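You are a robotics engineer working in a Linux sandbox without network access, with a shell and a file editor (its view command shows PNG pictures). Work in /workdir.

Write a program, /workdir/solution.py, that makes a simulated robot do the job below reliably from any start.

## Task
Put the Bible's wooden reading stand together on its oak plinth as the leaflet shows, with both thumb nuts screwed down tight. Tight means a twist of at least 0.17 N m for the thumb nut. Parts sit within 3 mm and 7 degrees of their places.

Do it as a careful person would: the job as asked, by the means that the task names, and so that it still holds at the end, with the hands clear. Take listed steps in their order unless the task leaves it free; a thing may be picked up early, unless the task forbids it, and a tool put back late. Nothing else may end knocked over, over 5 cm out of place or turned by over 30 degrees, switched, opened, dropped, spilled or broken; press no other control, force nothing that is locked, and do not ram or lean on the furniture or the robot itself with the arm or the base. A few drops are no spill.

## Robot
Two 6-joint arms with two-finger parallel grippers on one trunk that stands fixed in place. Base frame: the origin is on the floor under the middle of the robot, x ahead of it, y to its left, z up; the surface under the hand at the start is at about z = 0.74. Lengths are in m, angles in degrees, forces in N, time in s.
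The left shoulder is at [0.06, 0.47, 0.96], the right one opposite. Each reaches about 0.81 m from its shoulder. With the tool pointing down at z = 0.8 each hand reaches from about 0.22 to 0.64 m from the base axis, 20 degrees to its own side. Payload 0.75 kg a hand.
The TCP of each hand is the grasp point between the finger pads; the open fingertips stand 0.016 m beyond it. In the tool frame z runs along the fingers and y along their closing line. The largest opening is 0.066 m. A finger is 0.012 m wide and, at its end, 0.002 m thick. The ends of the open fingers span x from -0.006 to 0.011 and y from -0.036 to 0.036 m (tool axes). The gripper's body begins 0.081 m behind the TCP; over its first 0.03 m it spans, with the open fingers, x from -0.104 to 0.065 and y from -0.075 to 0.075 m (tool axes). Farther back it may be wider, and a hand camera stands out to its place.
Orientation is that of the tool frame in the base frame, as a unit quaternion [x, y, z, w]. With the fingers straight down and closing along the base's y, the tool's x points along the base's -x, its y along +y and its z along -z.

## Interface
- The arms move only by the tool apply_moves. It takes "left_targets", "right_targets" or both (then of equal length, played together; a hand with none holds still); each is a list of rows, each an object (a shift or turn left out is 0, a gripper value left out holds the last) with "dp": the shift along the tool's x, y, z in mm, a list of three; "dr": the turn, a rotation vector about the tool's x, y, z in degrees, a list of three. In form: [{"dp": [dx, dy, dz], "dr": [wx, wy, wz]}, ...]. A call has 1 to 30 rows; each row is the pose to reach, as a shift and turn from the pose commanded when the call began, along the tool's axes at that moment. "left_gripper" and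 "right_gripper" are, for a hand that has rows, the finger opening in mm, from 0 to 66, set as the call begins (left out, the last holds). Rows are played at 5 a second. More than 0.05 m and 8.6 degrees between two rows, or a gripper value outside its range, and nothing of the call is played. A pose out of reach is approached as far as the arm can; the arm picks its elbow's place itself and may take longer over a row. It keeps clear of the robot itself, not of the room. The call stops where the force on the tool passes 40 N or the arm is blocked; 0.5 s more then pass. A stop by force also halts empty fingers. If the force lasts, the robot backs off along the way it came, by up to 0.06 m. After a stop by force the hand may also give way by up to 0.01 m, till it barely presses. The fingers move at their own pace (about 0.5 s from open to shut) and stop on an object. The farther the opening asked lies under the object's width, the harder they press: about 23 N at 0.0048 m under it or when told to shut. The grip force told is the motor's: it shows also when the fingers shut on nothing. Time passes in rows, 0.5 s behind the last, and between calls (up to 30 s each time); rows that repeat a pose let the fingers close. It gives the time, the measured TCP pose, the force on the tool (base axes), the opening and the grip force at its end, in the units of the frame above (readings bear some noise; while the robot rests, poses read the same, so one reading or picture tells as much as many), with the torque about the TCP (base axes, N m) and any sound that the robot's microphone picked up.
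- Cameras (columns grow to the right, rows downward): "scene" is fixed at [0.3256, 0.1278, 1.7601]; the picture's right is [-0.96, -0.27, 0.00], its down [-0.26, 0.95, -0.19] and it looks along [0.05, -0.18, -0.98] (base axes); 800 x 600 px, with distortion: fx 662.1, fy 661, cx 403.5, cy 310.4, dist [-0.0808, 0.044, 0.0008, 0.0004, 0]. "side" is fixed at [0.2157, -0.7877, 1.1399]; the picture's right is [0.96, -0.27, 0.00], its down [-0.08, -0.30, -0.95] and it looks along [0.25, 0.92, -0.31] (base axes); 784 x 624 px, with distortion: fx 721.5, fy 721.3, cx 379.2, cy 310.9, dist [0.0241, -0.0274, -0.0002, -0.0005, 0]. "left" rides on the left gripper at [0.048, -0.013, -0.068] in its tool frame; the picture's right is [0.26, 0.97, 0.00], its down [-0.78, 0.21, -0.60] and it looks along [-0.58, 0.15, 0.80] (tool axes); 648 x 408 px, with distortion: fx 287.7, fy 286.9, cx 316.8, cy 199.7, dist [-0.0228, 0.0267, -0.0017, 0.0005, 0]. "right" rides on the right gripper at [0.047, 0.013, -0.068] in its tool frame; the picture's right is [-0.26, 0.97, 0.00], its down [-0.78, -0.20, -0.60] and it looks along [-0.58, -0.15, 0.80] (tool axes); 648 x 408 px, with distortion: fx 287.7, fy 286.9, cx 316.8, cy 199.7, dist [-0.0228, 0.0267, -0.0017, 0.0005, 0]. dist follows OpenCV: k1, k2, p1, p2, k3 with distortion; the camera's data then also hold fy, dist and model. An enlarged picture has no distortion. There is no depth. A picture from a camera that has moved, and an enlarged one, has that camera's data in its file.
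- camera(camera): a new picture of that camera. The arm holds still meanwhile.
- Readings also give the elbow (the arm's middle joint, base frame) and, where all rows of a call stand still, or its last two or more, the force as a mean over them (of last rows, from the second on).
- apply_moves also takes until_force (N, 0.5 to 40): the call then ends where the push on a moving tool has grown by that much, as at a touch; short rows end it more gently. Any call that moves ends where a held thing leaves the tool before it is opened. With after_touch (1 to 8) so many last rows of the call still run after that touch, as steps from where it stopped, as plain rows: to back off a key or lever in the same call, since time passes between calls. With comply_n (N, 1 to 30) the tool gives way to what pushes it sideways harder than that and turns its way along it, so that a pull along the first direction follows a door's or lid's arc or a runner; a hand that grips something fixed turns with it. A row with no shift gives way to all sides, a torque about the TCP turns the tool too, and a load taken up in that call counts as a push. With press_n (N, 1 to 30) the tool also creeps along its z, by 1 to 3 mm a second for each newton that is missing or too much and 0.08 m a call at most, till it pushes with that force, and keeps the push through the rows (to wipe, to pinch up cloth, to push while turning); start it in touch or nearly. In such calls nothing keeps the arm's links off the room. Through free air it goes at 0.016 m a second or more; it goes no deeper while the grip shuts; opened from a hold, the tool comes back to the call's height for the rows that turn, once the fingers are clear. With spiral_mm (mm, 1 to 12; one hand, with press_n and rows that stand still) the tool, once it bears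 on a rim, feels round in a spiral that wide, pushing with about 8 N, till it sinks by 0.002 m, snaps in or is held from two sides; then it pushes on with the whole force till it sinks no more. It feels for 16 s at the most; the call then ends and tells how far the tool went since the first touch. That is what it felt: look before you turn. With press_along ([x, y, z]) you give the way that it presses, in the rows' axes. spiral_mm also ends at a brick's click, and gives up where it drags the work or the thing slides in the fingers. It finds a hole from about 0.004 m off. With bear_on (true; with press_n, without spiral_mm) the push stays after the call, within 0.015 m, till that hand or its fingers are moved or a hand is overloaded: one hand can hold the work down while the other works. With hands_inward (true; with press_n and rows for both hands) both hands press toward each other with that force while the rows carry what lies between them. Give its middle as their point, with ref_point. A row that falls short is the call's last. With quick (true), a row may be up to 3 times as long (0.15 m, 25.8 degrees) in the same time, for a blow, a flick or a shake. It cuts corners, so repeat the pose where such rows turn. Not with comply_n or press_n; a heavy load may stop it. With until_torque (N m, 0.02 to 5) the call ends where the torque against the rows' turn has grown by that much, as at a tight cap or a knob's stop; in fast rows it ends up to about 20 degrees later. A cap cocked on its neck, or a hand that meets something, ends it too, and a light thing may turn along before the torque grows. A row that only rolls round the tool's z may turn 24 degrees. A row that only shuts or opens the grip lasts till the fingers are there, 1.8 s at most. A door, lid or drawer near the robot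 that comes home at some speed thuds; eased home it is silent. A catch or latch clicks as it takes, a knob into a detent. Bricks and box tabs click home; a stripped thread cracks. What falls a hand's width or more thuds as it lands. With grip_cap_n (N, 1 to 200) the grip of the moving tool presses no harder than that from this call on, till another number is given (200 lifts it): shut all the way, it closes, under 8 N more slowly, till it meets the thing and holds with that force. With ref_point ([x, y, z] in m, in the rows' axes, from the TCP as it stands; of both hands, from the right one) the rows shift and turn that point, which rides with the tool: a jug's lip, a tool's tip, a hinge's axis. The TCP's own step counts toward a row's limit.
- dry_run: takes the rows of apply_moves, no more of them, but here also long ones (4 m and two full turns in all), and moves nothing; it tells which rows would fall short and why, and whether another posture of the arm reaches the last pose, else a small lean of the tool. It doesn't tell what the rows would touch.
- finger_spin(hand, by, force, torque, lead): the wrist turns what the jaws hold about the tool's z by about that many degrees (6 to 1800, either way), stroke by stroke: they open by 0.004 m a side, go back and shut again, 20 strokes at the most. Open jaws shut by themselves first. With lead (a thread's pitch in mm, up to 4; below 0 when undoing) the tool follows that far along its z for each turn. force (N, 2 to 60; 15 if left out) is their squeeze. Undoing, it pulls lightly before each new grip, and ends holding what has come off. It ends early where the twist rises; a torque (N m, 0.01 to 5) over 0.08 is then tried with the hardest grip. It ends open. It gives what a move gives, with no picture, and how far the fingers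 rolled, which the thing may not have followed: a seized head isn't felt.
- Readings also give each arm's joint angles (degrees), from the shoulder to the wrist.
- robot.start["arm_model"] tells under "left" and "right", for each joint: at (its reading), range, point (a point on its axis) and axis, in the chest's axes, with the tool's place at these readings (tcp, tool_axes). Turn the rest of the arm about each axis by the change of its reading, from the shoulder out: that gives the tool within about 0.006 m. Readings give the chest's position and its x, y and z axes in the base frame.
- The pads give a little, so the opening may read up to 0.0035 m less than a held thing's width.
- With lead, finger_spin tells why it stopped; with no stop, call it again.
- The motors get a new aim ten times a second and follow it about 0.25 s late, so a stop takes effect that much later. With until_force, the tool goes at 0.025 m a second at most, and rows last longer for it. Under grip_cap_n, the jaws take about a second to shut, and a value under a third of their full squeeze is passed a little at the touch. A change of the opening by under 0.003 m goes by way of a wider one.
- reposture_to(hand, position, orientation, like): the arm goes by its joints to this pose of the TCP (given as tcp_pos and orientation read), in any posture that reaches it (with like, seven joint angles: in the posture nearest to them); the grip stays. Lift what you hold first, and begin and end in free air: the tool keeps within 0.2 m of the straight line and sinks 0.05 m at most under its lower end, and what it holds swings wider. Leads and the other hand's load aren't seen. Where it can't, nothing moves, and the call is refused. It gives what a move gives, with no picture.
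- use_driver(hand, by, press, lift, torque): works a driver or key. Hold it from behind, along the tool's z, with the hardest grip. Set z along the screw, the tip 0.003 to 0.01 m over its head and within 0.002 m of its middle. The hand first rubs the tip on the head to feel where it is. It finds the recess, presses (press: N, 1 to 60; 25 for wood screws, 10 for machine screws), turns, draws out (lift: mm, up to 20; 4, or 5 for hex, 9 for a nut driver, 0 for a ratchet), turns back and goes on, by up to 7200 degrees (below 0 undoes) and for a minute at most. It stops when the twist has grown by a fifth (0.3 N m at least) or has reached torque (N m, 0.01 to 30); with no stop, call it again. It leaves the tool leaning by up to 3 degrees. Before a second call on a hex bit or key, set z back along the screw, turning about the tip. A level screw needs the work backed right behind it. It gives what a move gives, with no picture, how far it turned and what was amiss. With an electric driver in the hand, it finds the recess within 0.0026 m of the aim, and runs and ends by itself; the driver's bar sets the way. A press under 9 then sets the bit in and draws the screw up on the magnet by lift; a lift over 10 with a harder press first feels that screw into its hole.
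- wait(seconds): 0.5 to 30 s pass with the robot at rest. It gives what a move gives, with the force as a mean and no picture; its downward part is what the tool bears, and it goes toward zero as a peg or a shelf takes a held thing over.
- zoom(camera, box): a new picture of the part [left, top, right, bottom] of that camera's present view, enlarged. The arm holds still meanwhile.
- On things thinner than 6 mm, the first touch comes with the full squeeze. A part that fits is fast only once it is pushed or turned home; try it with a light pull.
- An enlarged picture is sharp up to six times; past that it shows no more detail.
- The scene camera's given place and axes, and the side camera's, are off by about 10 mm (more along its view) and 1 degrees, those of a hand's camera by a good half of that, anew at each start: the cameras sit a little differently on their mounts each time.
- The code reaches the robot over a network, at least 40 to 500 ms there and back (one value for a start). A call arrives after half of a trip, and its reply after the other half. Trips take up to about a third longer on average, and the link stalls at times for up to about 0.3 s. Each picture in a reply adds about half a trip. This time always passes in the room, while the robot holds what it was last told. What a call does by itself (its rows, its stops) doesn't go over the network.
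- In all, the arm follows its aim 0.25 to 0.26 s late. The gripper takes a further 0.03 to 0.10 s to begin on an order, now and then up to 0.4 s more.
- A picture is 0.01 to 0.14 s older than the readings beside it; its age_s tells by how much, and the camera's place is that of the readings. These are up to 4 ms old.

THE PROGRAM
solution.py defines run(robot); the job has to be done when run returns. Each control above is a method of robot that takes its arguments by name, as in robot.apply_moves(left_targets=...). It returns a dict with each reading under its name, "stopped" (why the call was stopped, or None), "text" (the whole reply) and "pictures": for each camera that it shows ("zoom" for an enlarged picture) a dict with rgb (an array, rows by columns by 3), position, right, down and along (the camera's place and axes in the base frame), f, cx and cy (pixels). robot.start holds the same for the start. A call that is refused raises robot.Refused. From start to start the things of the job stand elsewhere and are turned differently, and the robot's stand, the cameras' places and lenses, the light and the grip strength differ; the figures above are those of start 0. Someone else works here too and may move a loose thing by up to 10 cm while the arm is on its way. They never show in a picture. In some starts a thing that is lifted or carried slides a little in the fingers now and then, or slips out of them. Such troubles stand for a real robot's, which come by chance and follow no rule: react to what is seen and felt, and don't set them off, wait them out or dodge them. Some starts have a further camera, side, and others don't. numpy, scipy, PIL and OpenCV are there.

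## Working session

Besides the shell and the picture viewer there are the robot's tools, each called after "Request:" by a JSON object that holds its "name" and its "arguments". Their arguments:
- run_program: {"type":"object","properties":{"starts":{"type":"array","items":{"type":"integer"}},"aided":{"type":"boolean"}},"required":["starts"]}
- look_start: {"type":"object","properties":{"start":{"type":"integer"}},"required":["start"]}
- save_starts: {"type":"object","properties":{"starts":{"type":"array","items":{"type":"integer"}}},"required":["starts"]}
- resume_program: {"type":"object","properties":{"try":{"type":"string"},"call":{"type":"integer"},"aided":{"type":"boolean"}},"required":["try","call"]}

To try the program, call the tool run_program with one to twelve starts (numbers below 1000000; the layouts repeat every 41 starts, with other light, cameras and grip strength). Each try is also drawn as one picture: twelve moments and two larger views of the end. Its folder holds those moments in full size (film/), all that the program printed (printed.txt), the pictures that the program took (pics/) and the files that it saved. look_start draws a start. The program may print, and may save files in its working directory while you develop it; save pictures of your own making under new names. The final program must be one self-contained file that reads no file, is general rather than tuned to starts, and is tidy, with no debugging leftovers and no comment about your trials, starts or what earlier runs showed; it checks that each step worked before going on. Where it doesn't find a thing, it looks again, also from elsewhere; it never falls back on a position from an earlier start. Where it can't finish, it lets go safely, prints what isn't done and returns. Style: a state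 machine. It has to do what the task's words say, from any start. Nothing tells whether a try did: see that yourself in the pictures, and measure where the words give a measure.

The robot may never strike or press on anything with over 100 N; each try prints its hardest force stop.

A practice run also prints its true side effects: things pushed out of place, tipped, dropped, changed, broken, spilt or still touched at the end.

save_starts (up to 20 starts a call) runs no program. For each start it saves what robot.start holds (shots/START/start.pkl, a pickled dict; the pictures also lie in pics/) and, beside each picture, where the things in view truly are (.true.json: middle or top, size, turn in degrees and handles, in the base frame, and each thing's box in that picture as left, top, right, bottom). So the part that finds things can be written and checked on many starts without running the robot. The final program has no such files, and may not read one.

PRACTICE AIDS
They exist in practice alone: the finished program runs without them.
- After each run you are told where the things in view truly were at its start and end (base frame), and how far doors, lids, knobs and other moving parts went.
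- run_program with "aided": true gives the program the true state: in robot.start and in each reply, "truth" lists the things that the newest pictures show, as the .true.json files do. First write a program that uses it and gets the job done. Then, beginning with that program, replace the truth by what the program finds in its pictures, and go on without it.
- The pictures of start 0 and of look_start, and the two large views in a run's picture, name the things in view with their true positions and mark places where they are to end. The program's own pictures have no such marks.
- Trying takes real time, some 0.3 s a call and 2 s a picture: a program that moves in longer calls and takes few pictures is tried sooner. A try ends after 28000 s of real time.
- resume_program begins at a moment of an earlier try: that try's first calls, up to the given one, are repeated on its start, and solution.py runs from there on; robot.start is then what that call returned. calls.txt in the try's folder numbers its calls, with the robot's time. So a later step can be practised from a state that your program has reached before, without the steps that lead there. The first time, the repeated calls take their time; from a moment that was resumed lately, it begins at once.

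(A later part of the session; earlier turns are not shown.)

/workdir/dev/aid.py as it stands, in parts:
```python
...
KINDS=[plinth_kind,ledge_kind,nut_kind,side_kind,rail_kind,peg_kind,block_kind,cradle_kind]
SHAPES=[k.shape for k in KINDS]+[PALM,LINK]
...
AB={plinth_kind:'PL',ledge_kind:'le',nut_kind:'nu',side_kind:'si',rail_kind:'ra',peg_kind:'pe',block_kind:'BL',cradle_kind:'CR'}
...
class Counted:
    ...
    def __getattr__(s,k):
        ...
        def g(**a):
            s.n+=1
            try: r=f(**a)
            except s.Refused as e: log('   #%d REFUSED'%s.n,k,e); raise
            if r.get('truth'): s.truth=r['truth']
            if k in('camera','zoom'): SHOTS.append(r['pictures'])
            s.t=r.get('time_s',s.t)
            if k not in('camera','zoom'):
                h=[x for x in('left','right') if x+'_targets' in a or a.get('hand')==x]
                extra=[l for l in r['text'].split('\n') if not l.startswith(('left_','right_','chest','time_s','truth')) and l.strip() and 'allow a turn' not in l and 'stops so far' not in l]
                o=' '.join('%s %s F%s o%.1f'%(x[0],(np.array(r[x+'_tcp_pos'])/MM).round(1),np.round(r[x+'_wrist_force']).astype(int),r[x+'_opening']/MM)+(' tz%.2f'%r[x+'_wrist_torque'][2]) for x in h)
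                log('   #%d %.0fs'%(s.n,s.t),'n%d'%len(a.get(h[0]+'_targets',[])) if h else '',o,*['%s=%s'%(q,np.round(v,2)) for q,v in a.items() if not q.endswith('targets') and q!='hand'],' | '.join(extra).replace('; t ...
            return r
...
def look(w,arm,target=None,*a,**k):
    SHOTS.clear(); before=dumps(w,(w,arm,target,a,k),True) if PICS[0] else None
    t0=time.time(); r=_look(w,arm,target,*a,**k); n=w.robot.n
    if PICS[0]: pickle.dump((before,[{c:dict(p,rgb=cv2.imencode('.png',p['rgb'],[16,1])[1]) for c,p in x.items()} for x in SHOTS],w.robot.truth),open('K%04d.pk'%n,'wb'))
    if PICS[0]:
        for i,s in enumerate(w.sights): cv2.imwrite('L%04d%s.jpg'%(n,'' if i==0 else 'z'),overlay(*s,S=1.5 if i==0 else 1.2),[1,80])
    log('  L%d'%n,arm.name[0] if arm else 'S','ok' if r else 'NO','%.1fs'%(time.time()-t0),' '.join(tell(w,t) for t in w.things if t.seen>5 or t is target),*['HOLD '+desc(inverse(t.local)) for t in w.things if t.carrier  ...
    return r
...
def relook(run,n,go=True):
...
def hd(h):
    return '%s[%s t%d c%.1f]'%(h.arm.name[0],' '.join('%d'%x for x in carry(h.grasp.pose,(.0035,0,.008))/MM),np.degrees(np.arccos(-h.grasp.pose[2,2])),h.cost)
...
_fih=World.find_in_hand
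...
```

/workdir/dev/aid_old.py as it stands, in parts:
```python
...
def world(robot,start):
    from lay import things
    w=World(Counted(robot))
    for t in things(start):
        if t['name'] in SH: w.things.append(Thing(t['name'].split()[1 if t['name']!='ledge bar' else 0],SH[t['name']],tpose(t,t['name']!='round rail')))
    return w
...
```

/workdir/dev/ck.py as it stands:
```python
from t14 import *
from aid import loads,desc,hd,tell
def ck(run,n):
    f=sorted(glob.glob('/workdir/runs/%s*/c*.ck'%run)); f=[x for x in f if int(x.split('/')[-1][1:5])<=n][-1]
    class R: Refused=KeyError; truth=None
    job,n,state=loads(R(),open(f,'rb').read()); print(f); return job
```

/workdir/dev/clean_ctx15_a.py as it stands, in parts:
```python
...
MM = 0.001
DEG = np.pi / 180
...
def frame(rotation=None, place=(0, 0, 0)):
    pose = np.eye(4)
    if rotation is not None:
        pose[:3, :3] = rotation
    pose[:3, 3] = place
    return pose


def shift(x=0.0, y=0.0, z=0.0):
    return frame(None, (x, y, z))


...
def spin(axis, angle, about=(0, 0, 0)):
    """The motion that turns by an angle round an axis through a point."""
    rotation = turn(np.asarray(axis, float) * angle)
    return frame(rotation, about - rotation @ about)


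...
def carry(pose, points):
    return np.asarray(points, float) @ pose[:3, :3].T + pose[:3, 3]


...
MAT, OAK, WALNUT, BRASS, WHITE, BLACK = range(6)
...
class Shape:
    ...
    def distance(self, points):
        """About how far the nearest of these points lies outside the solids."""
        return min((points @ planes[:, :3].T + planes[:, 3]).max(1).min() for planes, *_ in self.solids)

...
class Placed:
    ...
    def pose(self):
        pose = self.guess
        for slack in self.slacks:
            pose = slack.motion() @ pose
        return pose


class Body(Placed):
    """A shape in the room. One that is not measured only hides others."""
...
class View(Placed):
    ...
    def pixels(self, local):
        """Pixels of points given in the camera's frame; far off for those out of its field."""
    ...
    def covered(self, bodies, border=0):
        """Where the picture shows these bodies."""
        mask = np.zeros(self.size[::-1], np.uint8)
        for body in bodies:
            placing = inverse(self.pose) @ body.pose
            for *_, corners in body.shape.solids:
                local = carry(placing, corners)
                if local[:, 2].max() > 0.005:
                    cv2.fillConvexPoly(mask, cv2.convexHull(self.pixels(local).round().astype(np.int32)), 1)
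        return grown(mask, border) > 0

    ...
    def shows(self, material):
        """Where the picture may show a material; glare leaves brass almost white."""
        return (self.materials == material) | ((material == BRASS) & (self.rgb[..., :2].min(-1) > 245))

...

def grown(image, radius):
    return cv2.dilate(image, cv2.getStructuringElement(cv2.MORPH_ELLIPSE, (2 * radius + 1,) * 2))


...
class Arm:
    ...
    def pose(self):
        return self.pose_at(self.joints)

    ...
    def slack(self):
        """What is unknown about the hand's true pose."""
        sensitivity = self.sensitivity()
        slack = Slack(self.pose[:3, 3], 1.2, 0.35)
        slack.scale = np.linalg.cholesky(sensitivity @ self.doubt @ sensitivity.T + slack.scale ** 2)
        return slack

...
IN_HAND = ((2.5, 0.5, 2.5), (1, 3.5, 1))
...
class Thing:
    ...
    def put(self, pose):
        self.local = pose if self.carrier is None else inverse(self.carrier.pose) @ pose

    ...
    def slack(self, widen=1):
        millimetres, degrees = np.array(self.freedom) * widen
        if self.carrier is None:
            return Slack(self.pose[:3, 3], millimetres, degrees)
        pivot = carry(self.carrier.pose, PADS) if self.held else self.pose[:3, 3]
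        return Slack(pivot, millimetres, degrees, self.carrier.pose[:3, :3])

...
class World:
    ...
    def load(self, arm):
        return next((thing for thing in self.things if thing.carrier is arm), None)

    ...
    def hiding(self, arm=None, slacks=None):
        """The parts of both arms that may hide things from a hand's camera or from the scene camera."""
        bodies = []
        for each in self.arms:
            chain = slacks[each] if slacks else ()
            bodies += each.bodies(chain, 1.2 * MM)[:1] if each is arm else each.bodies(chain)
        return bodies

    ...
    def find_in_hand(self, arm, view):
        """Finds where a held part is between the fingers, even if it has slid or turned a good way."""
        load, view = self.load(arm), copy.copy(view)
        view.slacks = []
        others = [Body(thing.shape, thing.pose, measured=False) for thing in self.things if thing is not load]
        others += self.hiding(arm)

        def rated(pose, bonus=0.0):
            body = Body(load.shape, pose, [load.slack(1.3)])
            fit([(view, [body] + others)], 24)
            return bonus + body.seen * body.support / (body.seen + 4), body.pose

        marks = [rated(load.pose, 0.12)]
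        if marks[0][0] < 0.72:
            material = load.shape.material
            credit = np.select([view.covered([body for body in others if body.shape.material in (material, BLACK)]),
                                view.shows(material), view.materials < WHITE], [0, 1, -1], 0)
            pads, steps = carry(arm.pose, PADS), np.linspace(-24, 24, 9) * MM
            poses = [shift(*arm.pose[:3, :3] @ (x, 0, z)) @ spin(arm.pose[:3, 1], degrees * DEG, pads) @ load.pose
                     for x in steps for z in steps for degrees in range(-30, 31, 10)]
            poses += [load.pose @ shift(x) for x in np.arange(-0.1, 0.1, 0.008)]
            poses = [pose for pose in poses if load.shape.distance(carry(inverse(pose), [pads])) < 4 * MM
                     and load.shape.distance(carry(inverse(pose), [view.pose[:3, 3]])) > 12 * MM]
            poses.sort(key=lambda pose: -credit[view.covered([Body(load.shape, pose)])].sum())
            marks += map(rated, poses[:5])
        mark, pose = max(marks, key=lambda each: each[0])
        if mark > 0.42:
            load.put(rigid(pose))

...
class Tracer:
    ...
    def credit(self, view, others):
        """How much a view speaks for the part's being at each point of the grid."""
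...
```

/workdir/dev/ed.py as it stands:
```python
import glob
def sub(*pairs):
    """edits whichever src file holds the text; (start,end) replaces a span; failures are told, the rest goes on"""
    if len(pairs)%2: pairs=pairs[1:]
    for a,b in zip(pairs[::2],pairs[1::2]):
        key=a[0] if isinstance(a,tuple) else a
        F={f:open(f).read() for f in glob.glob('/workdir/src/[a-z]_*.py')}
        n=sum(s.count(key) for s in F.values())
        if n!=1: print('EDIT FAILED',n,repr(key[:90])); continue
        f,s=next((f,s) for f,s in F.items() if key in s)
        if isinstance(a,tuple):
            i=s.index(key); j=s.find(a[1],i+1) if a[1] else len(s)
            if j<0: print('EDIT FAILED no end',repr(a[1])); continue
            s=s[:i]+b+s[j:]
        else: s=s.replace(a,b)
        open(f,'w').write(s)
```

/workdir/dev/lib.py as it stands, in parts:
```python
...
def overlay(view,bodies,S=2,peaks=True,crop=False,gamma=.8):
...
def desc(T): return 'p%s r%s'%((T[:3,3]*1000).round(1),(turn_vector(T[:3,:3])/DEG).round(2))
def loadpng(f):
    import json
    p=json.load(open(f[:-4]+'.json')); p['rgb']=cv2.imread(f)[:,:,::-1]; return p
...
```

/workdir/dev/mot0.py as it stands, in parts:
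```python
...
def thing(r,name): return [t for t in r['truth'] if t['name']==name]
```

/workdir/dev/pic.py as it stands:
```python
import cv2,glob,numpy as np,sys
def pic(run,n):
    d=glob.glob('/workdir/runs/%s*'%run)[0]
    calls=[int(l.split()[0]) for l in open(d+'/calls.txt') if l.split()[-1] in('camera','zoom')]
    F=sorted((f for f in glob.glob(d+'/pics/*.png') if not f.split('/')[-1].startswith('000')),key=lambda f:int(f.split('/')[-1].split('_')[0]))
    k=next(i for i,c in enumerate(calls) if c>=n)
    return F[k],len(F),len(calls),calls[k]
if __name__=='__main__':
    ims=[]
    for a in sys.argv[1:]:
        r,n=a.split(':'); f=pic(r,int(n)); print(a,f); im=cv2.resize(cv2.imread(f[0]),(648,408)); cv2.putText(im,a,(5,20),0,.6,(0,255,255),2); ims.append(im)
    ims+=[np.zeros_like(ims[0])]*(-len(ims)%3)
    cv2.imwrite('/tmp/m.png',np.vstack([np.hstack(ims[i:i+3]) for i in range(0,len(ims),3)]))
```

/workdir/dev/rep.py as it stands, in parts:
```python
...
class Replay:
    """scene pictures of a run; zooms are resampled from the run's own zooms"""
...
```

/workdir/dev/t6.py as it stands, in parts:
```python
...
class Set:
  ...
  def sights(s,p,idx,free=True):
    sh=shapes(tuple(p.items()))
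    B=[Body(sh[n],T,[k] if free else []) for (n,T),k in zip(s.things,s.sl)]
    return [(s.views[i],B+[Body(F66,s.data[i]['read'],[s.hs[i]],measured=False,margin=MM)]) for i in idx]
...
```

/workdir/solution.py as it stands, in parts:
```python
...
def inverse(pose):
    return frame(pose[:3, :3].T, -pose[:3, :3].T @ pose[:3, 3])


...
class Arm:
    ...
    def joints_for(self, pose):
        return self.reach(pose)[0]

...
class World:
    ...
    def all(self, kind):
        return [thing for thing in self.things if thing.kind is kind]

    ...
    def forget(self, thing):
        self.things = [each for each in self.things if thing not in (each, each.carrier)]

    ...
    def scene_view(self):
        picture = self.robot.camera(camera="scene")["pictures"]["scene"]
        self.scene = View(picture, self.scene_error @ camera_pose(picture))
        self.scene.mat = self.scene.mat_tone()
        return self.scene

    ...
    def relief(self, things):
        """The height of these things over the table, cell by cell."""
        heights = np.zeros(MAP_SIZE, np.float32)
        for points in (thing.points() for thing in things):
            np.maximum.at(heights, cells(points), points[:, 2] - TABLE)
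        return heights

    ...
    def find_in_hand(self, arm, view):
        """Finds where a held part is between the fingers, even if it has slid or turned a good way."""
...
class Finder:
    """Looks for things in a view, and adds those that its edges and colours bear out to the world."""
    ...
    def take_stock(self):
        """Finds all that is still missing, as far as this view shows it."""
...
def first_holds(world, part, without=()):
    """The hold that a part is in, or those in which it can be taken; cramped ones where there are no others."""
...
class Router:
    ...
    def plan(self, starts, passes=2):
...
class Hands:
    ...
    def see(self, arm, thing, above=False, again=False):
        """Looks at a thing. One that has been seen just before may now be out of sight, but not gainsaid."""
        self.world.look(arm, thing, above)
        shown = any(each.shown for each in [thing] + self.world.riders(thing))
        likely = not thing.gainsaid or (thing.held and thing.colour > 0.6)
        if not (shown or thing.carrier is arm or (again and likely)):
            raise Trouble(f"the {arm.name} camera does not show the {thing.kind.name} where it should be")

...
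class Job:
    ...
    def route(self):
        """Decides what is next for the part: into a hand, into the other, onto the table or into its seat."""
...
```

View /tmp/m.png

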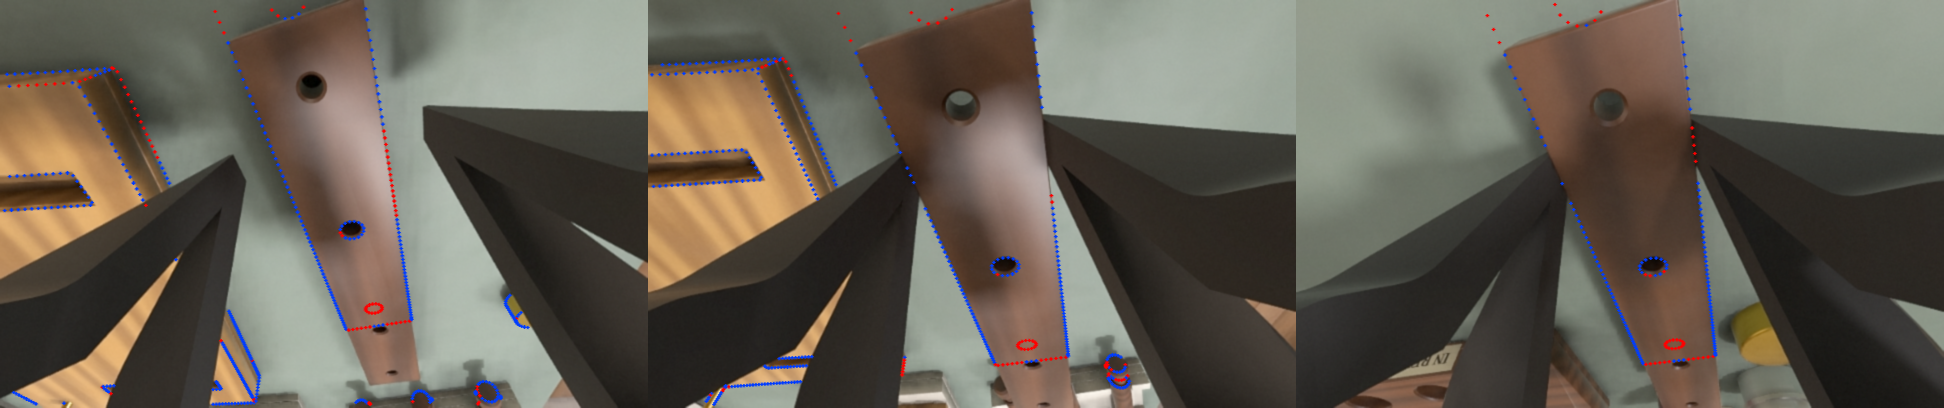

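```bash
cd /workdir/dev; cp -r ../src /tmp/src_054; cat > /tmp/e.py <<'F'
from ed import sub
sub('''        self.see(hold.arm, thing)

    def hand_over''','''        self.see(hold.arm, thing)
        if thing.kind is ledge_kind and thing.support < 0.68:  # it half fits when it is off by the pitch of its holes
            self.world.find_in_hand(hold.arm, self.world.view)

    def hand_over''')
sub('''        heights = cv2.erode(self.world.relief(resting), np.ones((2, 2)))
''','''        heights = np.maximum(self.world.relief(resting), self.world.clutter.heights * (kind is ledge_kind))
        heights = cv2.erode(heights, np.ones((2, 2)))
''')
F
./py /tmp/e.py; sed -n 1349,1397p ../solution.py; cat > t41.py <<'F'
from aid import *
from pic import pic
from rep import Replay
from ck import ck
w,arm,target=relook('056_start105',46,False)
P=loadpng(pic('054_start105',46)[0]); w.robot.camera=lambda **a:{'pictures':{arm.name:P}}
w.look(arm,target); w.find_in_hand(arm,w.view); print(desc(inverse(target.local))); w.look(arm,target)
ims=[overlay(*w.sights[0],S=1)]
hold=target.local.copy()
job=ck('056_start105',46); w=job.world; w.robot.n=0; job.part.local=hold
st=job.route(); print(st.__name__,desc(job.spot),hd(job.plan.hold))
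# the propped bar
job=ck('056_start105',58); w=job.world; r=Replay('054_start105',1); w.robot=r
for a in w.arms: a.joints=a.joints_for(a.rest)
for t in list(w.things):
    if t.kind in(ledge_kind,plinth_kind,nut_kind): w.forget(t)
_rate=Finder.rate
def rate(s,view,shape,pose,*a):
    m,p=_rate(s,view,shape,pose,*a); print(AB[KINDS[SHAPES.index(shape)]],'%.2f'%m,desc(pose),'->',desc(p)); return m,p
Finder.rate=rate
Finder(w,w.scene_view()).take_stock()
print([(AB[t.kind],desc(t.pose)) for t in w.things if t.kind is ledge_kind])
if w.all(ledge_kind):
    le=w.all(ledge_kind)[0]; print([hd(h) for h in first_holds(w,le)[:4]])
    w.look(None,le); ims.append(cv2.resize(overlay(*w.sights[0],S=1),(544,408)))
cv2.imwrite('/tmp/m.png',np.hstack(ims))
F
./py t41.py
```

```text
def sightings(view, known, shape, rest, load):
    """Poses at which the picture, laid flat on the table, shows the shape's outline in its colour."""
    skin = carry(rest, shape.skin())
    size = np.linalg.norm(skin[:, :2], axis=1).max()
    step = np.clip(size / 12, 1.2 * MM, 3 * MM)
    border, ring = int(size / step) + 5, int(round(6 * MM / step))
    xs, ys = np.meshgrid(*(np.arange(low - border * step, high + border * step, step) for low, high in WORK_BOUNDS),
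                         indexing="ij")
    ground = np.stack([xs, ys, np.full_like(xs, TABLE + 0.6 * skin[:, 2].max())], -1)
    alike = [body for body in known if body.shape.material in (shape.material, BLACK)]
    credit = np.select([view.covered(alike, 1) | (view.materials == BLACK), view.shows(shape.material),
                        np.isin(view.materials, [each.material for each in load]),
                        (view.materials != MAT) & bool(load), view.covered(known)], [0.3, 1.0, 0.55, 0.35, 0.15], 0.0)
    flat = view.read(credit, ground, 0.3).astype(np.float32)
    inner = (slice(border, -border),) * 2
    xs, ys, found = xs[inner], ys[inner], []
    round_about = 0.1 if np.ptp(skin[:, :2], axis=0).min() > 1.9 * size else 2 * np.pi if shape is SIDE else np.pi
    for sector in np.array_split(np.arange(0, round_about, 4 * DEG if size > 0.04 else 10 * DEG), 4 if load else 1):
        best, yaws = np.zeros_like(xs), np.zeros_like(xs)
        for yaw in sector:
            outline = np.zeros((2 * border + 1,) * 2, np.uint8)
            outline[tuple((carry(spin(EZ, yaw), skin)[:, :2] / step).round().astype(int).T + border)] = 1
            outline = cv2.morphologyEx(outline, cv2.MORPH_CLOSE, np.ones((3, 3), np.uint8))
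            around = grown(outline, ring) - outline
            score = cv2.filter2D(flat, -1, (outline / outline.sum() - around / around.sum()).astype(np.float32))[inner]
            yaws[score > best], best = yaw, np.maximum(score, best)
        for _ in range(6):
            k = np.unravel_index(best.argmax(), best.shape)
            found.append((float(best[k]), flat_pose(xs[k], ys[k], TABLE, yaws[k])))
            offsets = carry(inverse(found[-1][1]), np.stack([xs, ys, xs], -1))[..., :2]
            best[np.all(np.abs(offsets) < np.abs(skin[:, :2]).max(0) + 4 * MM, axis=-1)] = 0
    return sorted((each for each in found if each[0] > 0.33), key=lambda each: -each[0])[:10]


def come_to_rest(shape, flat, heights, eye):
    """The pose in which a shape that seems from eye to lie flat on the table lies on a relief."""
    skin, pose = shape.skin(5 * MM), flat
    middle = carry(flat, skin.mean(0))
    slopes = np.array(list(itertools.product(np.linspace(-0.7, 0.7, 71), repeat=2)))
    for _ in range(2):
        points = carry(flat, skin)
        needed = TABLE + heights[cells(carry(pose, skin))] - points[:, 2]
        lifts = (needed - slopes @ (points - middle)[:, :2].T).max(1)
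        best = np.argmin(lifts + 2 * MM * np.abs(slopes).sum(1))
        rise = max(0.0, lifts[best]) * (eye - middle) / (eye - middle)[2]
        pose = shift(*rise) @ spin(np.cross(np.r_[slopes[best], 0], EZ), 1, middle) @ flat
    return pose


  L46 r ok 0.9s PL83:0.79/1.0 BL28:0.36/0.6 ra36:0.37/0.8 ra36:0.02/1.0 ra28:0.57/0.8 le132:0.53/0.9 HOLD p[ 0.1  0.  21.4] r[  -0.08 -179.88    0.2 ]
  FIH #46 le [ 0.1 -0.2 -0.1] [-0.1  0.1 -0.1] err 
p[ 0.1  0.3 21.3] r[  -0.19 -179.99    0.38]
  L46 r ok 0.5s PL83:0.80/1.0 BL27:0.36/0.6 ra36:0.35/0.8 ra36:0.02/1.0 ra27:0.57/0.8 le132:0.53/0.9 HOLD p[ 0.1  0.1 21.3] r[  -0.09 -179.89    0.64]
/workdir/runs/056_start105/c0046_lay_down.ck
lay_down p[ 420. -444.  740.] r[0. 0. 0.] r[-3 0 13 t0 c0.0]
/workdir/runs/056_start105/c0058_make_way.ck
PL 0.87 p[ 405. -238.  740.] r[ 0.  0. 80.] -> p[ 409.1 -239.3  740. ] r[ 0.    0.   81.62]
PL 0.73 p[ 405. -238.  740.] r[  -0.   -0. -100.] -> p[ 409.1 -239.3  740. ] r[ -0.    -0.   -98.37]
le 0.00 p[ 466.4 -247.7  759. ] r[ 0.    0.   81.62] -> p[ 466.4 -247.7  759. ] r[ 0.    0.   81.62]
nu 0.00 p[ 451.6 -348.6  773. ] r[ 0.    0.   81.62] -> p[ 451.6 -348.6  773. ] r[ 0.    0.   81.62]
nu 0.00 p[ 481.3 -146.8  773. ] r[ 0.    0.   81.62] -> p[ 481.3 -146.8  773. ] r[ 0.    0.   81.62]
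nu 0.00 p[ 451.6 -348.6  779.5] r[ 0.    0.   81.62] -> p[ 451.6 -348.6  779.5] r[ 0.    0.   81.62]
nu 0.00 p[ 481.3 -146.8  779.5] r[ 0.    0.   81.62] -> p[ 481.3 -146.8  779.5] r[ 0.    0.   81.62]
le 0.48 p[ 510. -442.  740.] r[0. 0. 0.] -> p[ 510.1 -443.   740. ] r[ 0.    0.   -0.18]
le 0.84 p[ 506.4 -440.7  752. ] r[ 0.   -5.73  0.  ] -> p[ 508.6 -442.3  752.9] r[-3.89 -4.29  0.16]
le 0.84 p[ 504.7 -440.1  757.4] r[ 0.   -8.02  0.  ] -> p[ 507.6 -441.9  755.8] r[-3.32 -3.81  0.13]
le 0.53 p[ 498.8 -438.3  777.2] r[ -2.29 -17.19   0.  ] -> p[ 499.  -438.7  771.8] r[ 2.54 -5.93  0.21]
nu 0.61 p[303.6 -43.6 740. ] r[0. 0. 0.] -> p[304.5 -44.5 740. ] r[ 0.  0. -0.]
nu 0.48 p[303.6 -43.6 755. ] r[180.   0.   0.] -> p[305.3 -43.7 755. ] r[180.  -0.  -0.]
nu 0.00 p[303.6 -38.3 745.5] r[45.  0.  0.] -> p[303.6 -38.3 745.5] r[45.  0.  0.]
nu 0.32 p[299.9 -39.9 745.5] r[42.62 17.65 42.62] -> p[299.4 -40.3 745.5] r[42.44 18.29 44.16]
nu 0.00 p[298.3 -43.6 745.5] r[35.18 35.18 84.92] -> p[298.3 -43.6 745.5] r[35.18 35.18 84.92]
nu 0.24 p[299.9 -47.4 745.5] r[ 21.7   52.38 126.46] -> p[300.  -50.1 745.5] r[ 19.78  54.23 130.92]
nu 0.25 p[303.6 -48.9 745.5] r[  0.    68.88 166.3 ] -> p[304.7 -53.  745.5] r[   0.77  -68.42 -165.19]
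nu 0.33 p[307.4 -47.4 745.5] r[  21.7   -52.38 -126.46] -> p[309.9 -49.  745.5] r[  24.2   -49.8  -120.23]
nu 0.26 p[308.9 -43.6 745.5] r[ 35.18 -35.18 -84.92] -> p[310.9 -46.1 745.5] r[ 33.63 -37.69 -91.  ]
nu 0.40 p[307.4 -39.9 745.5] r[ 42.62 -17.65 -42.62] -> p[308.2 -39.7 745.5] r[ 43.37 -14.6  -35.26]
nu 0.22 p[303.6 -36.1 752.2] r[90.  0.  0.] -> p[304.  -33.8 752.2] r[89.98  2.45  2.45]
nu 0.27 p[298.3 -38.3 752.2] r[84.92 35.18 35.18] -> p[294.8 -36.9 752.2] r[83.01 41.15 41.15]
nu 0.25 p[296.1 -43.6 752.2] r[69.28 69.28 69.28] -> p[292.6 -42.1 752.2] r[73.92 61.51 61.51]
nu 0.22 p[298.3 -48.9 752.2] r[ 41.77 100.84 100.84] -> p[294.9 -51.7 752.2] r[47.45 95.67 95.67]
nu 0.21 p[303.6 -51.1 752.2] r[  0.   127.28 127.28] -> p[303.7 -56.6 752.2] r[  6.02 124.44 124.44]
nu 0.15 p[308.9 -48.9 752.2] r[  41.77 -100.84 -100.84] -> p[306.7 -46.1 752.2] r[ 47.   -96.09 -96.09]
nu 0.21 p[311.1 -43.6 752.2] r[ 69.28 -69.28 -69.28] -> p[314.8 -42.2 752.2] r[ 74.46 -60.51 -60.51]
nu 0.23 p[308.9 -38.3 752.2] r[ 84.92 -35.18 -35.18] -> p[311.5 -36.7 752.2] r[ 85.52 -33.07 -33.07]
nu 0.68 p[ 441.6 -505.6  740. ] r[0. 0. 0.] -> p[ 441.7 -505.3  740. ] r[ 0.  0. -0.]
nu 0.54 p[ 441.6 -505.6  755. ] r[180.   0.   0.] -> p[ 443.  -505.9  755. ] r[180.   0.   0.]
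nu 0.00 p[ 441.6 -500.3  745.5] r[45.  0.  0.] -> p[ 441.6 -500.3  745.5] r[45.  0.  0.]
nu 0.00 p[ 437.9 -501.9  745.5] r[42.62 17.65 42.62] -> p[ 437.9 -501.9  745.5] r[42.62 17.65 42.62]
nu 0.00 p[ 436.3 -505.6  745.5] r[35.18 35.18 84.92] -> p[ 436.3 -505.6  745.5] r[35.18 35.18 84.92]
nu 0.00 p[ 437.9 -509.4  745.5] r[ 21.7   52.38 126.46] -> p[ 437.9 -509.4  745.5] r[ 21.7   52.38 126.46]
nu 0.35 p[ 441.6 -510.9  745.5] r[  0.    68.88 166.3 ] -> p[ 438.6 -510.9  745.5] r[ 11.41  61.27 147.93]
nu 0.00 p[ 445.4 -509.4  745.5] r[  21.7   -52.38 -126.46] -> p[ 445.4 -509.4  745.5] r[  21.7   -52.38 -126.46]
nu 0.00 p[ 446.9 -505.6  745.5] r[ 35.18 -35.18 -84.92] -> p[ 446.9 -505.6  745.5] r[ 35.18 -35.18 -84.92]
nu 0.35 p[ 445.4 -501.9  745.5] r[ 42.62 -17.65 -42.62] -> p[ 444.6 -499.4  745.5] r[ 43.75 -12.8  -30.9 ]
nu 0.22 p[ 441.6 -498.1  752.2] r[90.  0.  0.] -> p[ 443.1 -493.9  752.2] r[89.84 -6.2  -6.2 ]
nu 0.00 p[ 436.3 -500.3  752.2] r[84.92 35.18 35.18] -> p[ 436.3 -500.3  752.2] r[84.92 35.18 35.18]
nu 0.00 p[ 434.1 -505.6  752.2] r[69.28 69.28 69.28] -> p[ 434.1 -505.6  752.2] r[69.28 69.28 69.28]
nu 0.25 p[ 436.3 -510.9  752.2] r[ 41.77 100.84 100.84] -> p[ 433.1 -513.5  752.2] r[ 42.59 100.12 100.12]
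nu 0.22 p[ 441.6 -513.1  752.2] r[  0.   127.28 127.28] -> p[ 444.3 -515.9  752.2] r[  14.26 -120.09 -120.09]
nu 0.00 p[ 446.9 -510.9  752.2] r[  41.77 -100.84 -100.84] -> p[ 446.9 -510.9  752.2] r[  41.77 -100.84 -100.84]
nu 0.00 p[ 449.1 -505.6  752.2] r[ 69.28 -69.28 -69.28] -> p[ 449.1 -505.6  752.2] r[ 69.28 -69.28 -69.28]
nu 0.21 p[ 446.9 -500.3  752.2] r[ 84.92 -35.18 -35.18] -> p[ 449.8 -497.8  752.2] r[ 84.45 -36.76 -36.76]
[('le', 'p[ 508.6 -442.3  752.9] r[-3.89 -4.29  0.16]')]
['r[-3 0 13 t0 c0.2]', 'r[-23 0 13 t0 c1.5]', 'r[16 0 13 t0 c1.9]', 'r[-5 0 12 t14 c2.0]']
  L0 S ok 1.3s PL211:0.90/1.0 le273:0.86/0.8 nu60:0.83/1.0
```

View /tmp/m.png

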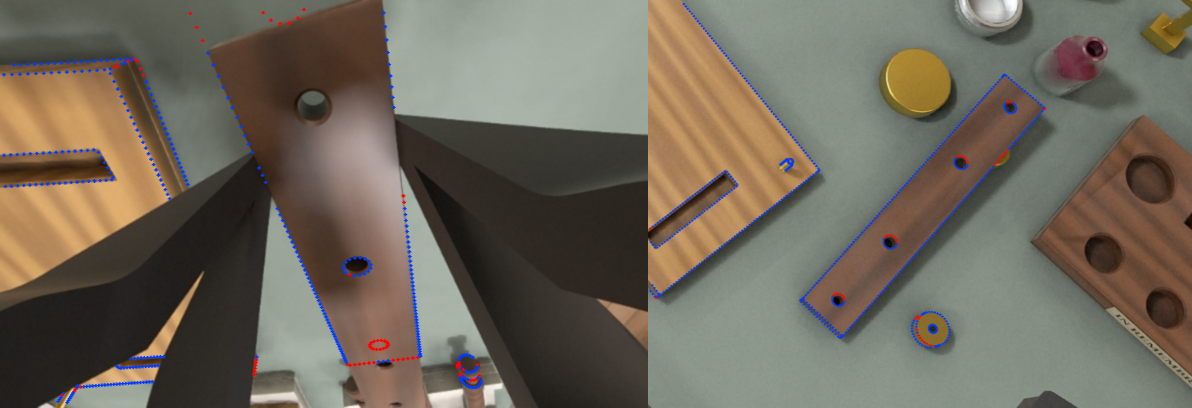

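```bash
cd /workdir/dev; cat > t42.py <<'F'
from aid import *
import aid
from pic import pic
w,arm,target=relook('056_start105',46,False)
P=loadpng(pic('054_start105',46)[0]); w.robot.camera=lambda **a:{'pictures':{arm.name:P}}
w.look(arm,target)
G=aid._fih.__globals__; _fit=G['fit']; base=target.pose.copy()
def spy(s,*a):
    _fit(s,*a); b=s[0][1][0]; print(desc(inverse(base)@b.guess),'->',desc(inverse(base)@b.pose),'%.0f %.2f'%(b.seen,b.support))
G['fit']=spy
w.find_in_hand(arm,w.view)
for x in (-84,84,-80,80,88,-88):
    target.put(base@shift(x*MM)); v=copy.copy(w.view); v.slacks=[]
    spy([(v,[Body(target.shape,target.pose,[target.slack(1.3)])]+w.hiding(arm))],24)
print(IN_HAND)
F
./py t42.py
```

```text
  L46 r ok 0.9s PL83:0.79/1.0 BL28:0.36/0.6 ra36:0.37/0.8 ra36:0.02/1.0 ra28:0.57/0.8 le132:0.53/0.9 HOLD p[ 0.1  0.  21.4] r[  -0.08 -179.88    0.2 ]
p[0. 0. 0.] r[0. 0. 0.] -> p[-0.1 -0.2  0.1] r[0.12 0.11 0.07] 134 0.53
p[30.3  0.  27.5] r[ -0.03 -30.     0.07] -> p[29.2 -3.4 19.9] r[  1.14 -23.9   -3.85] 80 0.38
p[28.4  0.  25.9] r[ -0.02 -20.     0.04] -> p[28.2 -2.7 15.5] r[  0.99 -14.97  -2.46] 96 0.40
p[30.3  0.  21.5] r[ -0.03 -30.     0.07] -> p[29.3 -2.9 16.1] r[  0.61 -21.39  -3.55] 93 0.36
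p[28.4  0.  19.9] r[ -0.02 -20.     0.04] -> p[27.2 -0.3 -0.3] r[-0.51  0.71  0.  ] 145 0.49
p[26.3  0.  18.7] r[ -0.01 -10.     0.02] -> p[27.1 -0.3 -0.2] r[-0.33  0.71  0.01] 145 0.47
  FIH #46 le [ 0.1 -0.2 -0.1] [-0.1  0.1 -0.1] err 
p[-84.   0.   0.] r[ 0.  0. -0.] -> p[-83.1  -0.4   0.3] r[-0.    0.13  0.17] 73 0.29
p[84. -0.  0.] r[ 0.  0. -0.] -> p[83.1 -0.  -0.1] r[0.87 0.3  0.02] 157 0.82
p[-80.   0.   0.] r[ 0.  0. -0.] -> p[-76.1  -0.4   0.2] r[-0.28  0.12  0.15] 84 0.30
p[80. -0.  0.] r[ 0.  0. -0.] -> p[83.1 -0.  -0.1] r[0.81 0.3  0.02] 157 0.81
p[88. -0.  0.] r[ 0.  0. -0.] -> p[83.1 -0.  -0.1] r[0.85 0.3  0.02] 157 0.81
p[-88.   0.   0.] r[ 0.  0. -0.] -> p[-83.3  -0.5   0.2] r[0.04 0.01 0.19] 73 0.30
((2.5, 0.5, 2.5), (1, 3.5, 1))
```

```bash
cd /workdir/dev; cat > /tmp/e.py <<'F'
from ed import sub
sub('''            poses = [shift(*arm.pose[:3, :3] @ (x, 0, z)) @ spin(arm.pose[:3, 1], degrees * DEG, pads) @ load.pose
                     for x in steps for z in steps for degrees in range(-30, 31, 10)]
            poses += [load.pose @ shift(x) for x in np.arange(-0.1, 0.1, 0.008)]
            poses = [pose for pose in poses if load.shape.distance(carry(inverse(pose), [pads])) < 4 * MM
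                     and load.shape.distance(carry(inverse(pose), [view.pose[:3, 3]])) > 12 * MM]
            poses.sort(key=lambda pose: -credit[view.covered([Body(load.shape, pose)])].sum())
            marks += map(rated, poses[:5])
''','''            tipped = [shift(*arm.pose[:3, :3] @ (x, 0, z)) @ spin(arm.pose[:3, 1], degrees * DEG, pads) @ load.pose
                      for x in steps for z in steps for degrees in range(-30, 31, 10)]
            slid = [load.pose @ shift(x) for x in np.arange(-0.1, 0.1, 0.008)]
            for poses, count in ((tipped + slid, 5), (slid, 3 * (load.kind is ledge_kind))):
                poses = [pose for pose in poses if load.shape.distance(carry(inverse(pose), [pads])) < 4 * MM
                         and load.shape.distance(carry(inverse(pose), [view.pose[:3, 3]])) > 12 * MM]
                poses.sort(key=lambda pose: -credit[view.covered([Body(load.shape, pose)])].sum())
                marks += map(rated, poses[:count])
''')
F
./py /tmp/e.py; ./py t42.py | head -12
```

```text
  L46 r ok 1.0s PL83:0.79/1.0 BL28:0.36/0.6 ra36:0.37/0.8 ra36:0.02/1.0 ra28:0.57/0.8 le132:0.53/0.9 HOLD p[ 0.1  0.  21.4] r[  -0.08 -179.88    0.2 ]
p[0. 0. 0.] r[0. 0. 0.] -> p[-0.1 -0.2  0.1] r[0.12 0.11 0.07] 134 0.53
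p[30.3  0.  27.5] r[ -0.03 -30.     0.07] -> p[29.2 -3.4 19.9] r[  1.14 -23.9   -3.85] 80 0.38
p[28.4  0.  25.9] r[ -0.02 -20.     0.04] -> p[28.2 -2.7 15.5] r[  0.99 -14.97  -2.46] 96 0.40
p[30.3  0.  21.5] r[ -0.03 -30.     0.07] -> p[29.3 -2.9 16.1] r[  0.61 -21.39  -3.55] 93 0.36
p[28.4  0.  19.9] r[ -0.02 -20.     0.04] -> p[27.2 -0.3 -0.3] r[-0.51  0.71  0.  ] 145 0.49
p[26.3  0.  18.7] r[ -0.01 -10.     0.02] -> p[27.1 -0.3 -0.2] r[-0.33  0.71  0.01] 145 0.47
p[-100.    0.   -0.] r[0. 0. 0.] -> p[-100.8   -0.6    0.5] r[-0.04  0.23  0.21] 55 0.22
p[-92.   0.  -0.] r[0. 0. 0.] -> p[-92.3  -0.5   0.4] r[-0.1   0.15  0.2 ] 62 0.24
p[-84.  -0.   0.] r[0. 0. 0.] -> p[-83.1  -0.4   0.3] r[-0.    0.13  0.17] 73 0.29
  FIH #46 le [ 0.1 -0.2 -0.1] [-0.1  0.1 -0.1] err 
p[-84.   0.   0.] r[ 0.  0. -0.] -> p[-83.1  -0.4   0.3] r[-0.    0.13  0.17] 73 0.29
```

```bash
cd /workdir/dev; cat > t43.py <<'F'
from aid import *
import aid
from pic import pic
w,arm,load=relook('056_start105',46,False)
P=loadpng(pic('054_start105',46)[0]); w.robot.camera=lambda **a:{'pictures':{arm.name:P}}
w.look(arm,load); view=copy.copy(w.view); view.slacks=[]
others=[Body(t.shape,t.pose,measured=False) for t in w.things if t is not load]+w.hiding(arm)
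material=WALNUT
credit = np.select([view.covered([body for body in others if body.shape.material in (material, BLACK)]),view.shows(material), view.materials < WHITE], [0, 1, -1], 0)
print([(int(round(x*1000)),int(credit[view.covered([Body(load.shape,load.pose@shift(x))])].sum())) for x in np.arange(-0.1,0.1,0.008)])
ims=[((credit+1)*127).astype(np.uint8)]+[view.covered([Body(load.shape,load.pose@shift(x))]).astype(np.uint8)*255 for x in (-.1,.084)]
cv2.imwrite('/tmp/m.png',np.hstack(ims))
F
./py t43.py
```

```text
  L46 r ok 0.7s PL83:0.79/1.0 BL28:0.36/0.6 ra36:0.37/0.8 ra36:0.02/1.0 ra28:0.57/0.8 le132:0.53/0.9 HOLD p[ 0.1  0.  21.4] r[  -0.08 -179.88    0.2 ]
[(-100, 0), (-92, 0), (-84, 0), (-76, 0), (-68, 0), (-60, 0), (-52, 0), (-44, 0), (-36, 0), (-28, 0), (-20, 0), (-12, 0), (-4, 0), (4, 0), (12, 0), (20, 0), (28, 0), (36, 0), (44, 0), (52, 0), (60, 0), (68, 0), (76, 0), (84, 0), (92, 0)]
```

View /tmp/m.png

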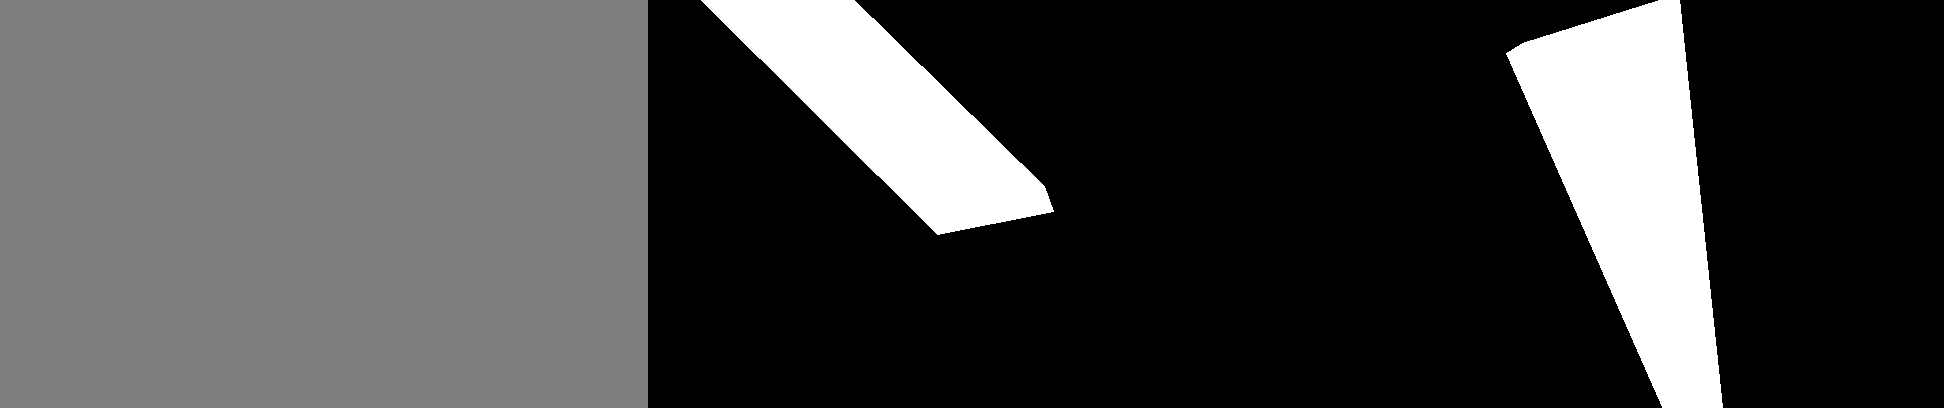

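```bash
cd /workdir/dev; cat > /tmp/e.py <<'F'
from ed import sub
sub('''            tipped = [shift(*arm.pose[:3, :3] @ (x, 0, z)) @ spin(arm.pose[:3, 1], degrees * DEG, pads) @ load.pose
                      for x in steps for z in steps for degrees in range(-30, 31, 10)]
            slid = [load.pose @ shift(x) for x in np.arange(-0.1, 0.1, 0.008)]
            for poses, count in ((tipped + slid, 5), (slid, 3 * (load.kind is ledge_kind))):
                poses = [pose for pose in poses if load.shape.distance(carry(inverse(pose), [pads])) < 4 * MM
                         and load.shape.distance(carry(inverse(pose), [view.pose[:3, 3]])) > 12 * MM]
                poses.sort(key=lambda pose: -credit[view.covered([Body(load.shape, pose)])].sum())
                marks += map(rated, poses[:count])
''','''            poses = [shift(*arm.pose[:3, :3] @ (x, 0, z)) @ spin(arm.pose[:3, 1], degrees * DEG, pads) @ load.pose
                     for x in steps for z in steps for degrees in range(-30, 31, 10)]
            poses += [load.pose @ shift(x) for x in np.arange(-0.1, 0.1, 0.008)]
            poses = [pose for pose in poses if load.shape.distance(carry(inverse(pose), [pads])) < 4 * MM
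                     and load.shape.distance(carry(inverse(pose), [view.pose[:3, 3]])) > 12 * MM]
            poses.sort(key=lambda pose: -credit[view.covered([Body(load.shape, pose)])].sum())
            marks += map(rated, poses[:5])
''')
sub('''                local = carry(placing, corners)
                if local[:, 2].max() > 0.005:
                    cv2.fillConvexPoly(mask, cv2.convexHull(self.pixels(local).round().astype(np.int32)), 1)
''','''                local = ahead_of(carry(placing, corners), 0.02)
                if len(local):
                    cv2.fillConvexPoly(mask, cv2.convexHull(self.pixels(local).round().astype(np.int32)), 1)
''')
sub('''def grown(image, radius):''','''def ahead_of(corners, depth):
    """Points that span what lies beyond a depth of a convex solid, in a camera's frame."""
    ahead, behind = corners[corners[:, 2] > depth, None], corners[corners[:, 2] <= depth]
    cuts = ahead + (behind - ahead) * (depth - ahead[..., 2:]) / (behind - ahead)[..., 2:]
    return np.concatenate([ahead, cuts], axis=1).reshape(-1, 3)


def grown(image, radius):''')
F
./py /tmp/e.py; ./py t43.py; ./py t42.py | head -9; grep -n "covered(" ../src/*.py | cut -c1-170; ls -d ../runs/04[0-9]* ../runs/05* | while read d; do n=$(ls $d/K*.pk 2>/dev/null | wc -l); [ $n -gt 20 ] && echo $d $n; done
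```

```text
  L46 r ok 0.8s PL83:0.79/1.0 BL28:0.36/0.6 ra36:0.37/0.8 ra36:0.02/1.0 ra28:0.57/0.8 le132:0.53/0.9 HOLD p[ 0.1  0.  21.4] r[  -0.08 -179.88    0.2 ]
[(-100, 21502), (-92, 23346), (-84, 25132), (-76, 26659), (-68, 27741), (-60, 28955), (-52, 29996), (-44, 30905), (-36, 31716), (-28, 32440), (-20, 33204), (-12, 33625), (-4, 34060), (4, 34479), (12, 35053), (20, 35143), (28, 35213), (36, 35340), (44, 35232), (52, 35312), (60, 36030), (68, 36620), (76, 36857), (84, 40478), (92, 34221)]
  L46 r ok 0.8s PL83:0.79/1.0 BL28:0.36/0.6 ra36:0.37/0.8 ra36:0.02/1.0 ra28:0.57/0.8 le132:0.53/0.9 HOLD p[ 0.1  0.  21.4] r[  -0.08 -179.88    0.2 ]
p[0. 0. 0.] r[0. 0. 0.] -> p[-0.1 -0.2  0.1] r[0.12 0.11 0.07] 134 0.53
p[84. -0.  0.] r[0. 0. 0.] -> p[83.1 -0.  -0.1] r[0.86 0.3  0.02] 149 0.83
p[76. -0.  0.] r[0. 0. 0.] -> p[83.1 -0.  -0.1] r[0.81 0.3  0.02] 149 0.82
p[68. -0.  0.] r[0. 0. 0.] -> p[73.9 -0.1 -0.2] r[0.27 0.22 0.04] 150 0.38
p[60. -0.  0.] r[0. 0. 0.] -> p[61.1 -0.2 -0.2] r[0.12 0.26 0.03] 156 0.32
p[24. -0. -0.] r[0. 0. 0.] -> p[23.4 -0.2 -0.1] r[0.01 0.28 0.05] 144 0.60
  FIH #46 le [-83.1   0.   -0.1] [-0.9  0.3 -0. ] err 
p[-84.   0.   0.] r[ 0.  0. -0.] -> p[-83.1  -0.4   0.3] r[-0.    0.13  0.17] 73 0.29
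../src/d_fit.py:94:    def covered(self, bodies, border=0):
../src/f_world.py:214:            credit = np.select([view.covered([body for body in others if body.shape.material in (material, BLACK)]),
../src/f_world.py:222:            poses.sort(key=lambda pose: -credit[view.covered([Body(load.shape, pose)])].sum())
../src/g_find.py:18:    credit = np.select([view.covered(alike, 1) | (view.materials == BLACK), view.shows(shape.material),
../src/g_find.py:20:                        (view.materials != MAT) & bool(load), view.covered(known)], [0.3, 1.0, 0.55, 0.35, 0.15], 0.0)
../src/g_find.py:318:        known = view.covered([Body(thing.shape, thing.pose) for thing in things], 3)
../src/g_find.py:319:        free = ((view.materials == MAT) | known) & ~view.covered(hiding, 2)
../runs/040_start44 124
../runs/040_start45 113
../runs/040_start52 136
../runs/040_start54 155
../runs/040_start57 61
../runs/041_start58 249
../runs/041_start59 185
../runs/041_start60 217
../runs/041_start61 263
../runs/042_start62 233
../runs/042_start63 121
../runs/042_start64 133
../runs/042_start65 149
../runs/042_start66 122
../runs/042_start67 121
../runs/042_start68 405
../runs/042_start69 127
../runs/043_start62 129
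../runs/043_start68 123
../runs/043_start70 124
../runs/043_start71 168
../runs/043_start72 129
../runs/043_start73 139
../runs/043_start74 135
../runs/043_start75 164
../runs/044_start76 141
../runs/044_start77 164
../runs/044_start78 119
../runs/044_start79 151
../runs/044_start80 139
../runs/044_start82 113
../runs/044_start83 285
../runs/044_start84 124
../runs/045_start83 24
../runs/048_start40 94
../runs/048_start81 88
../runs/049_start40 126
../runs/049_start81 125
```

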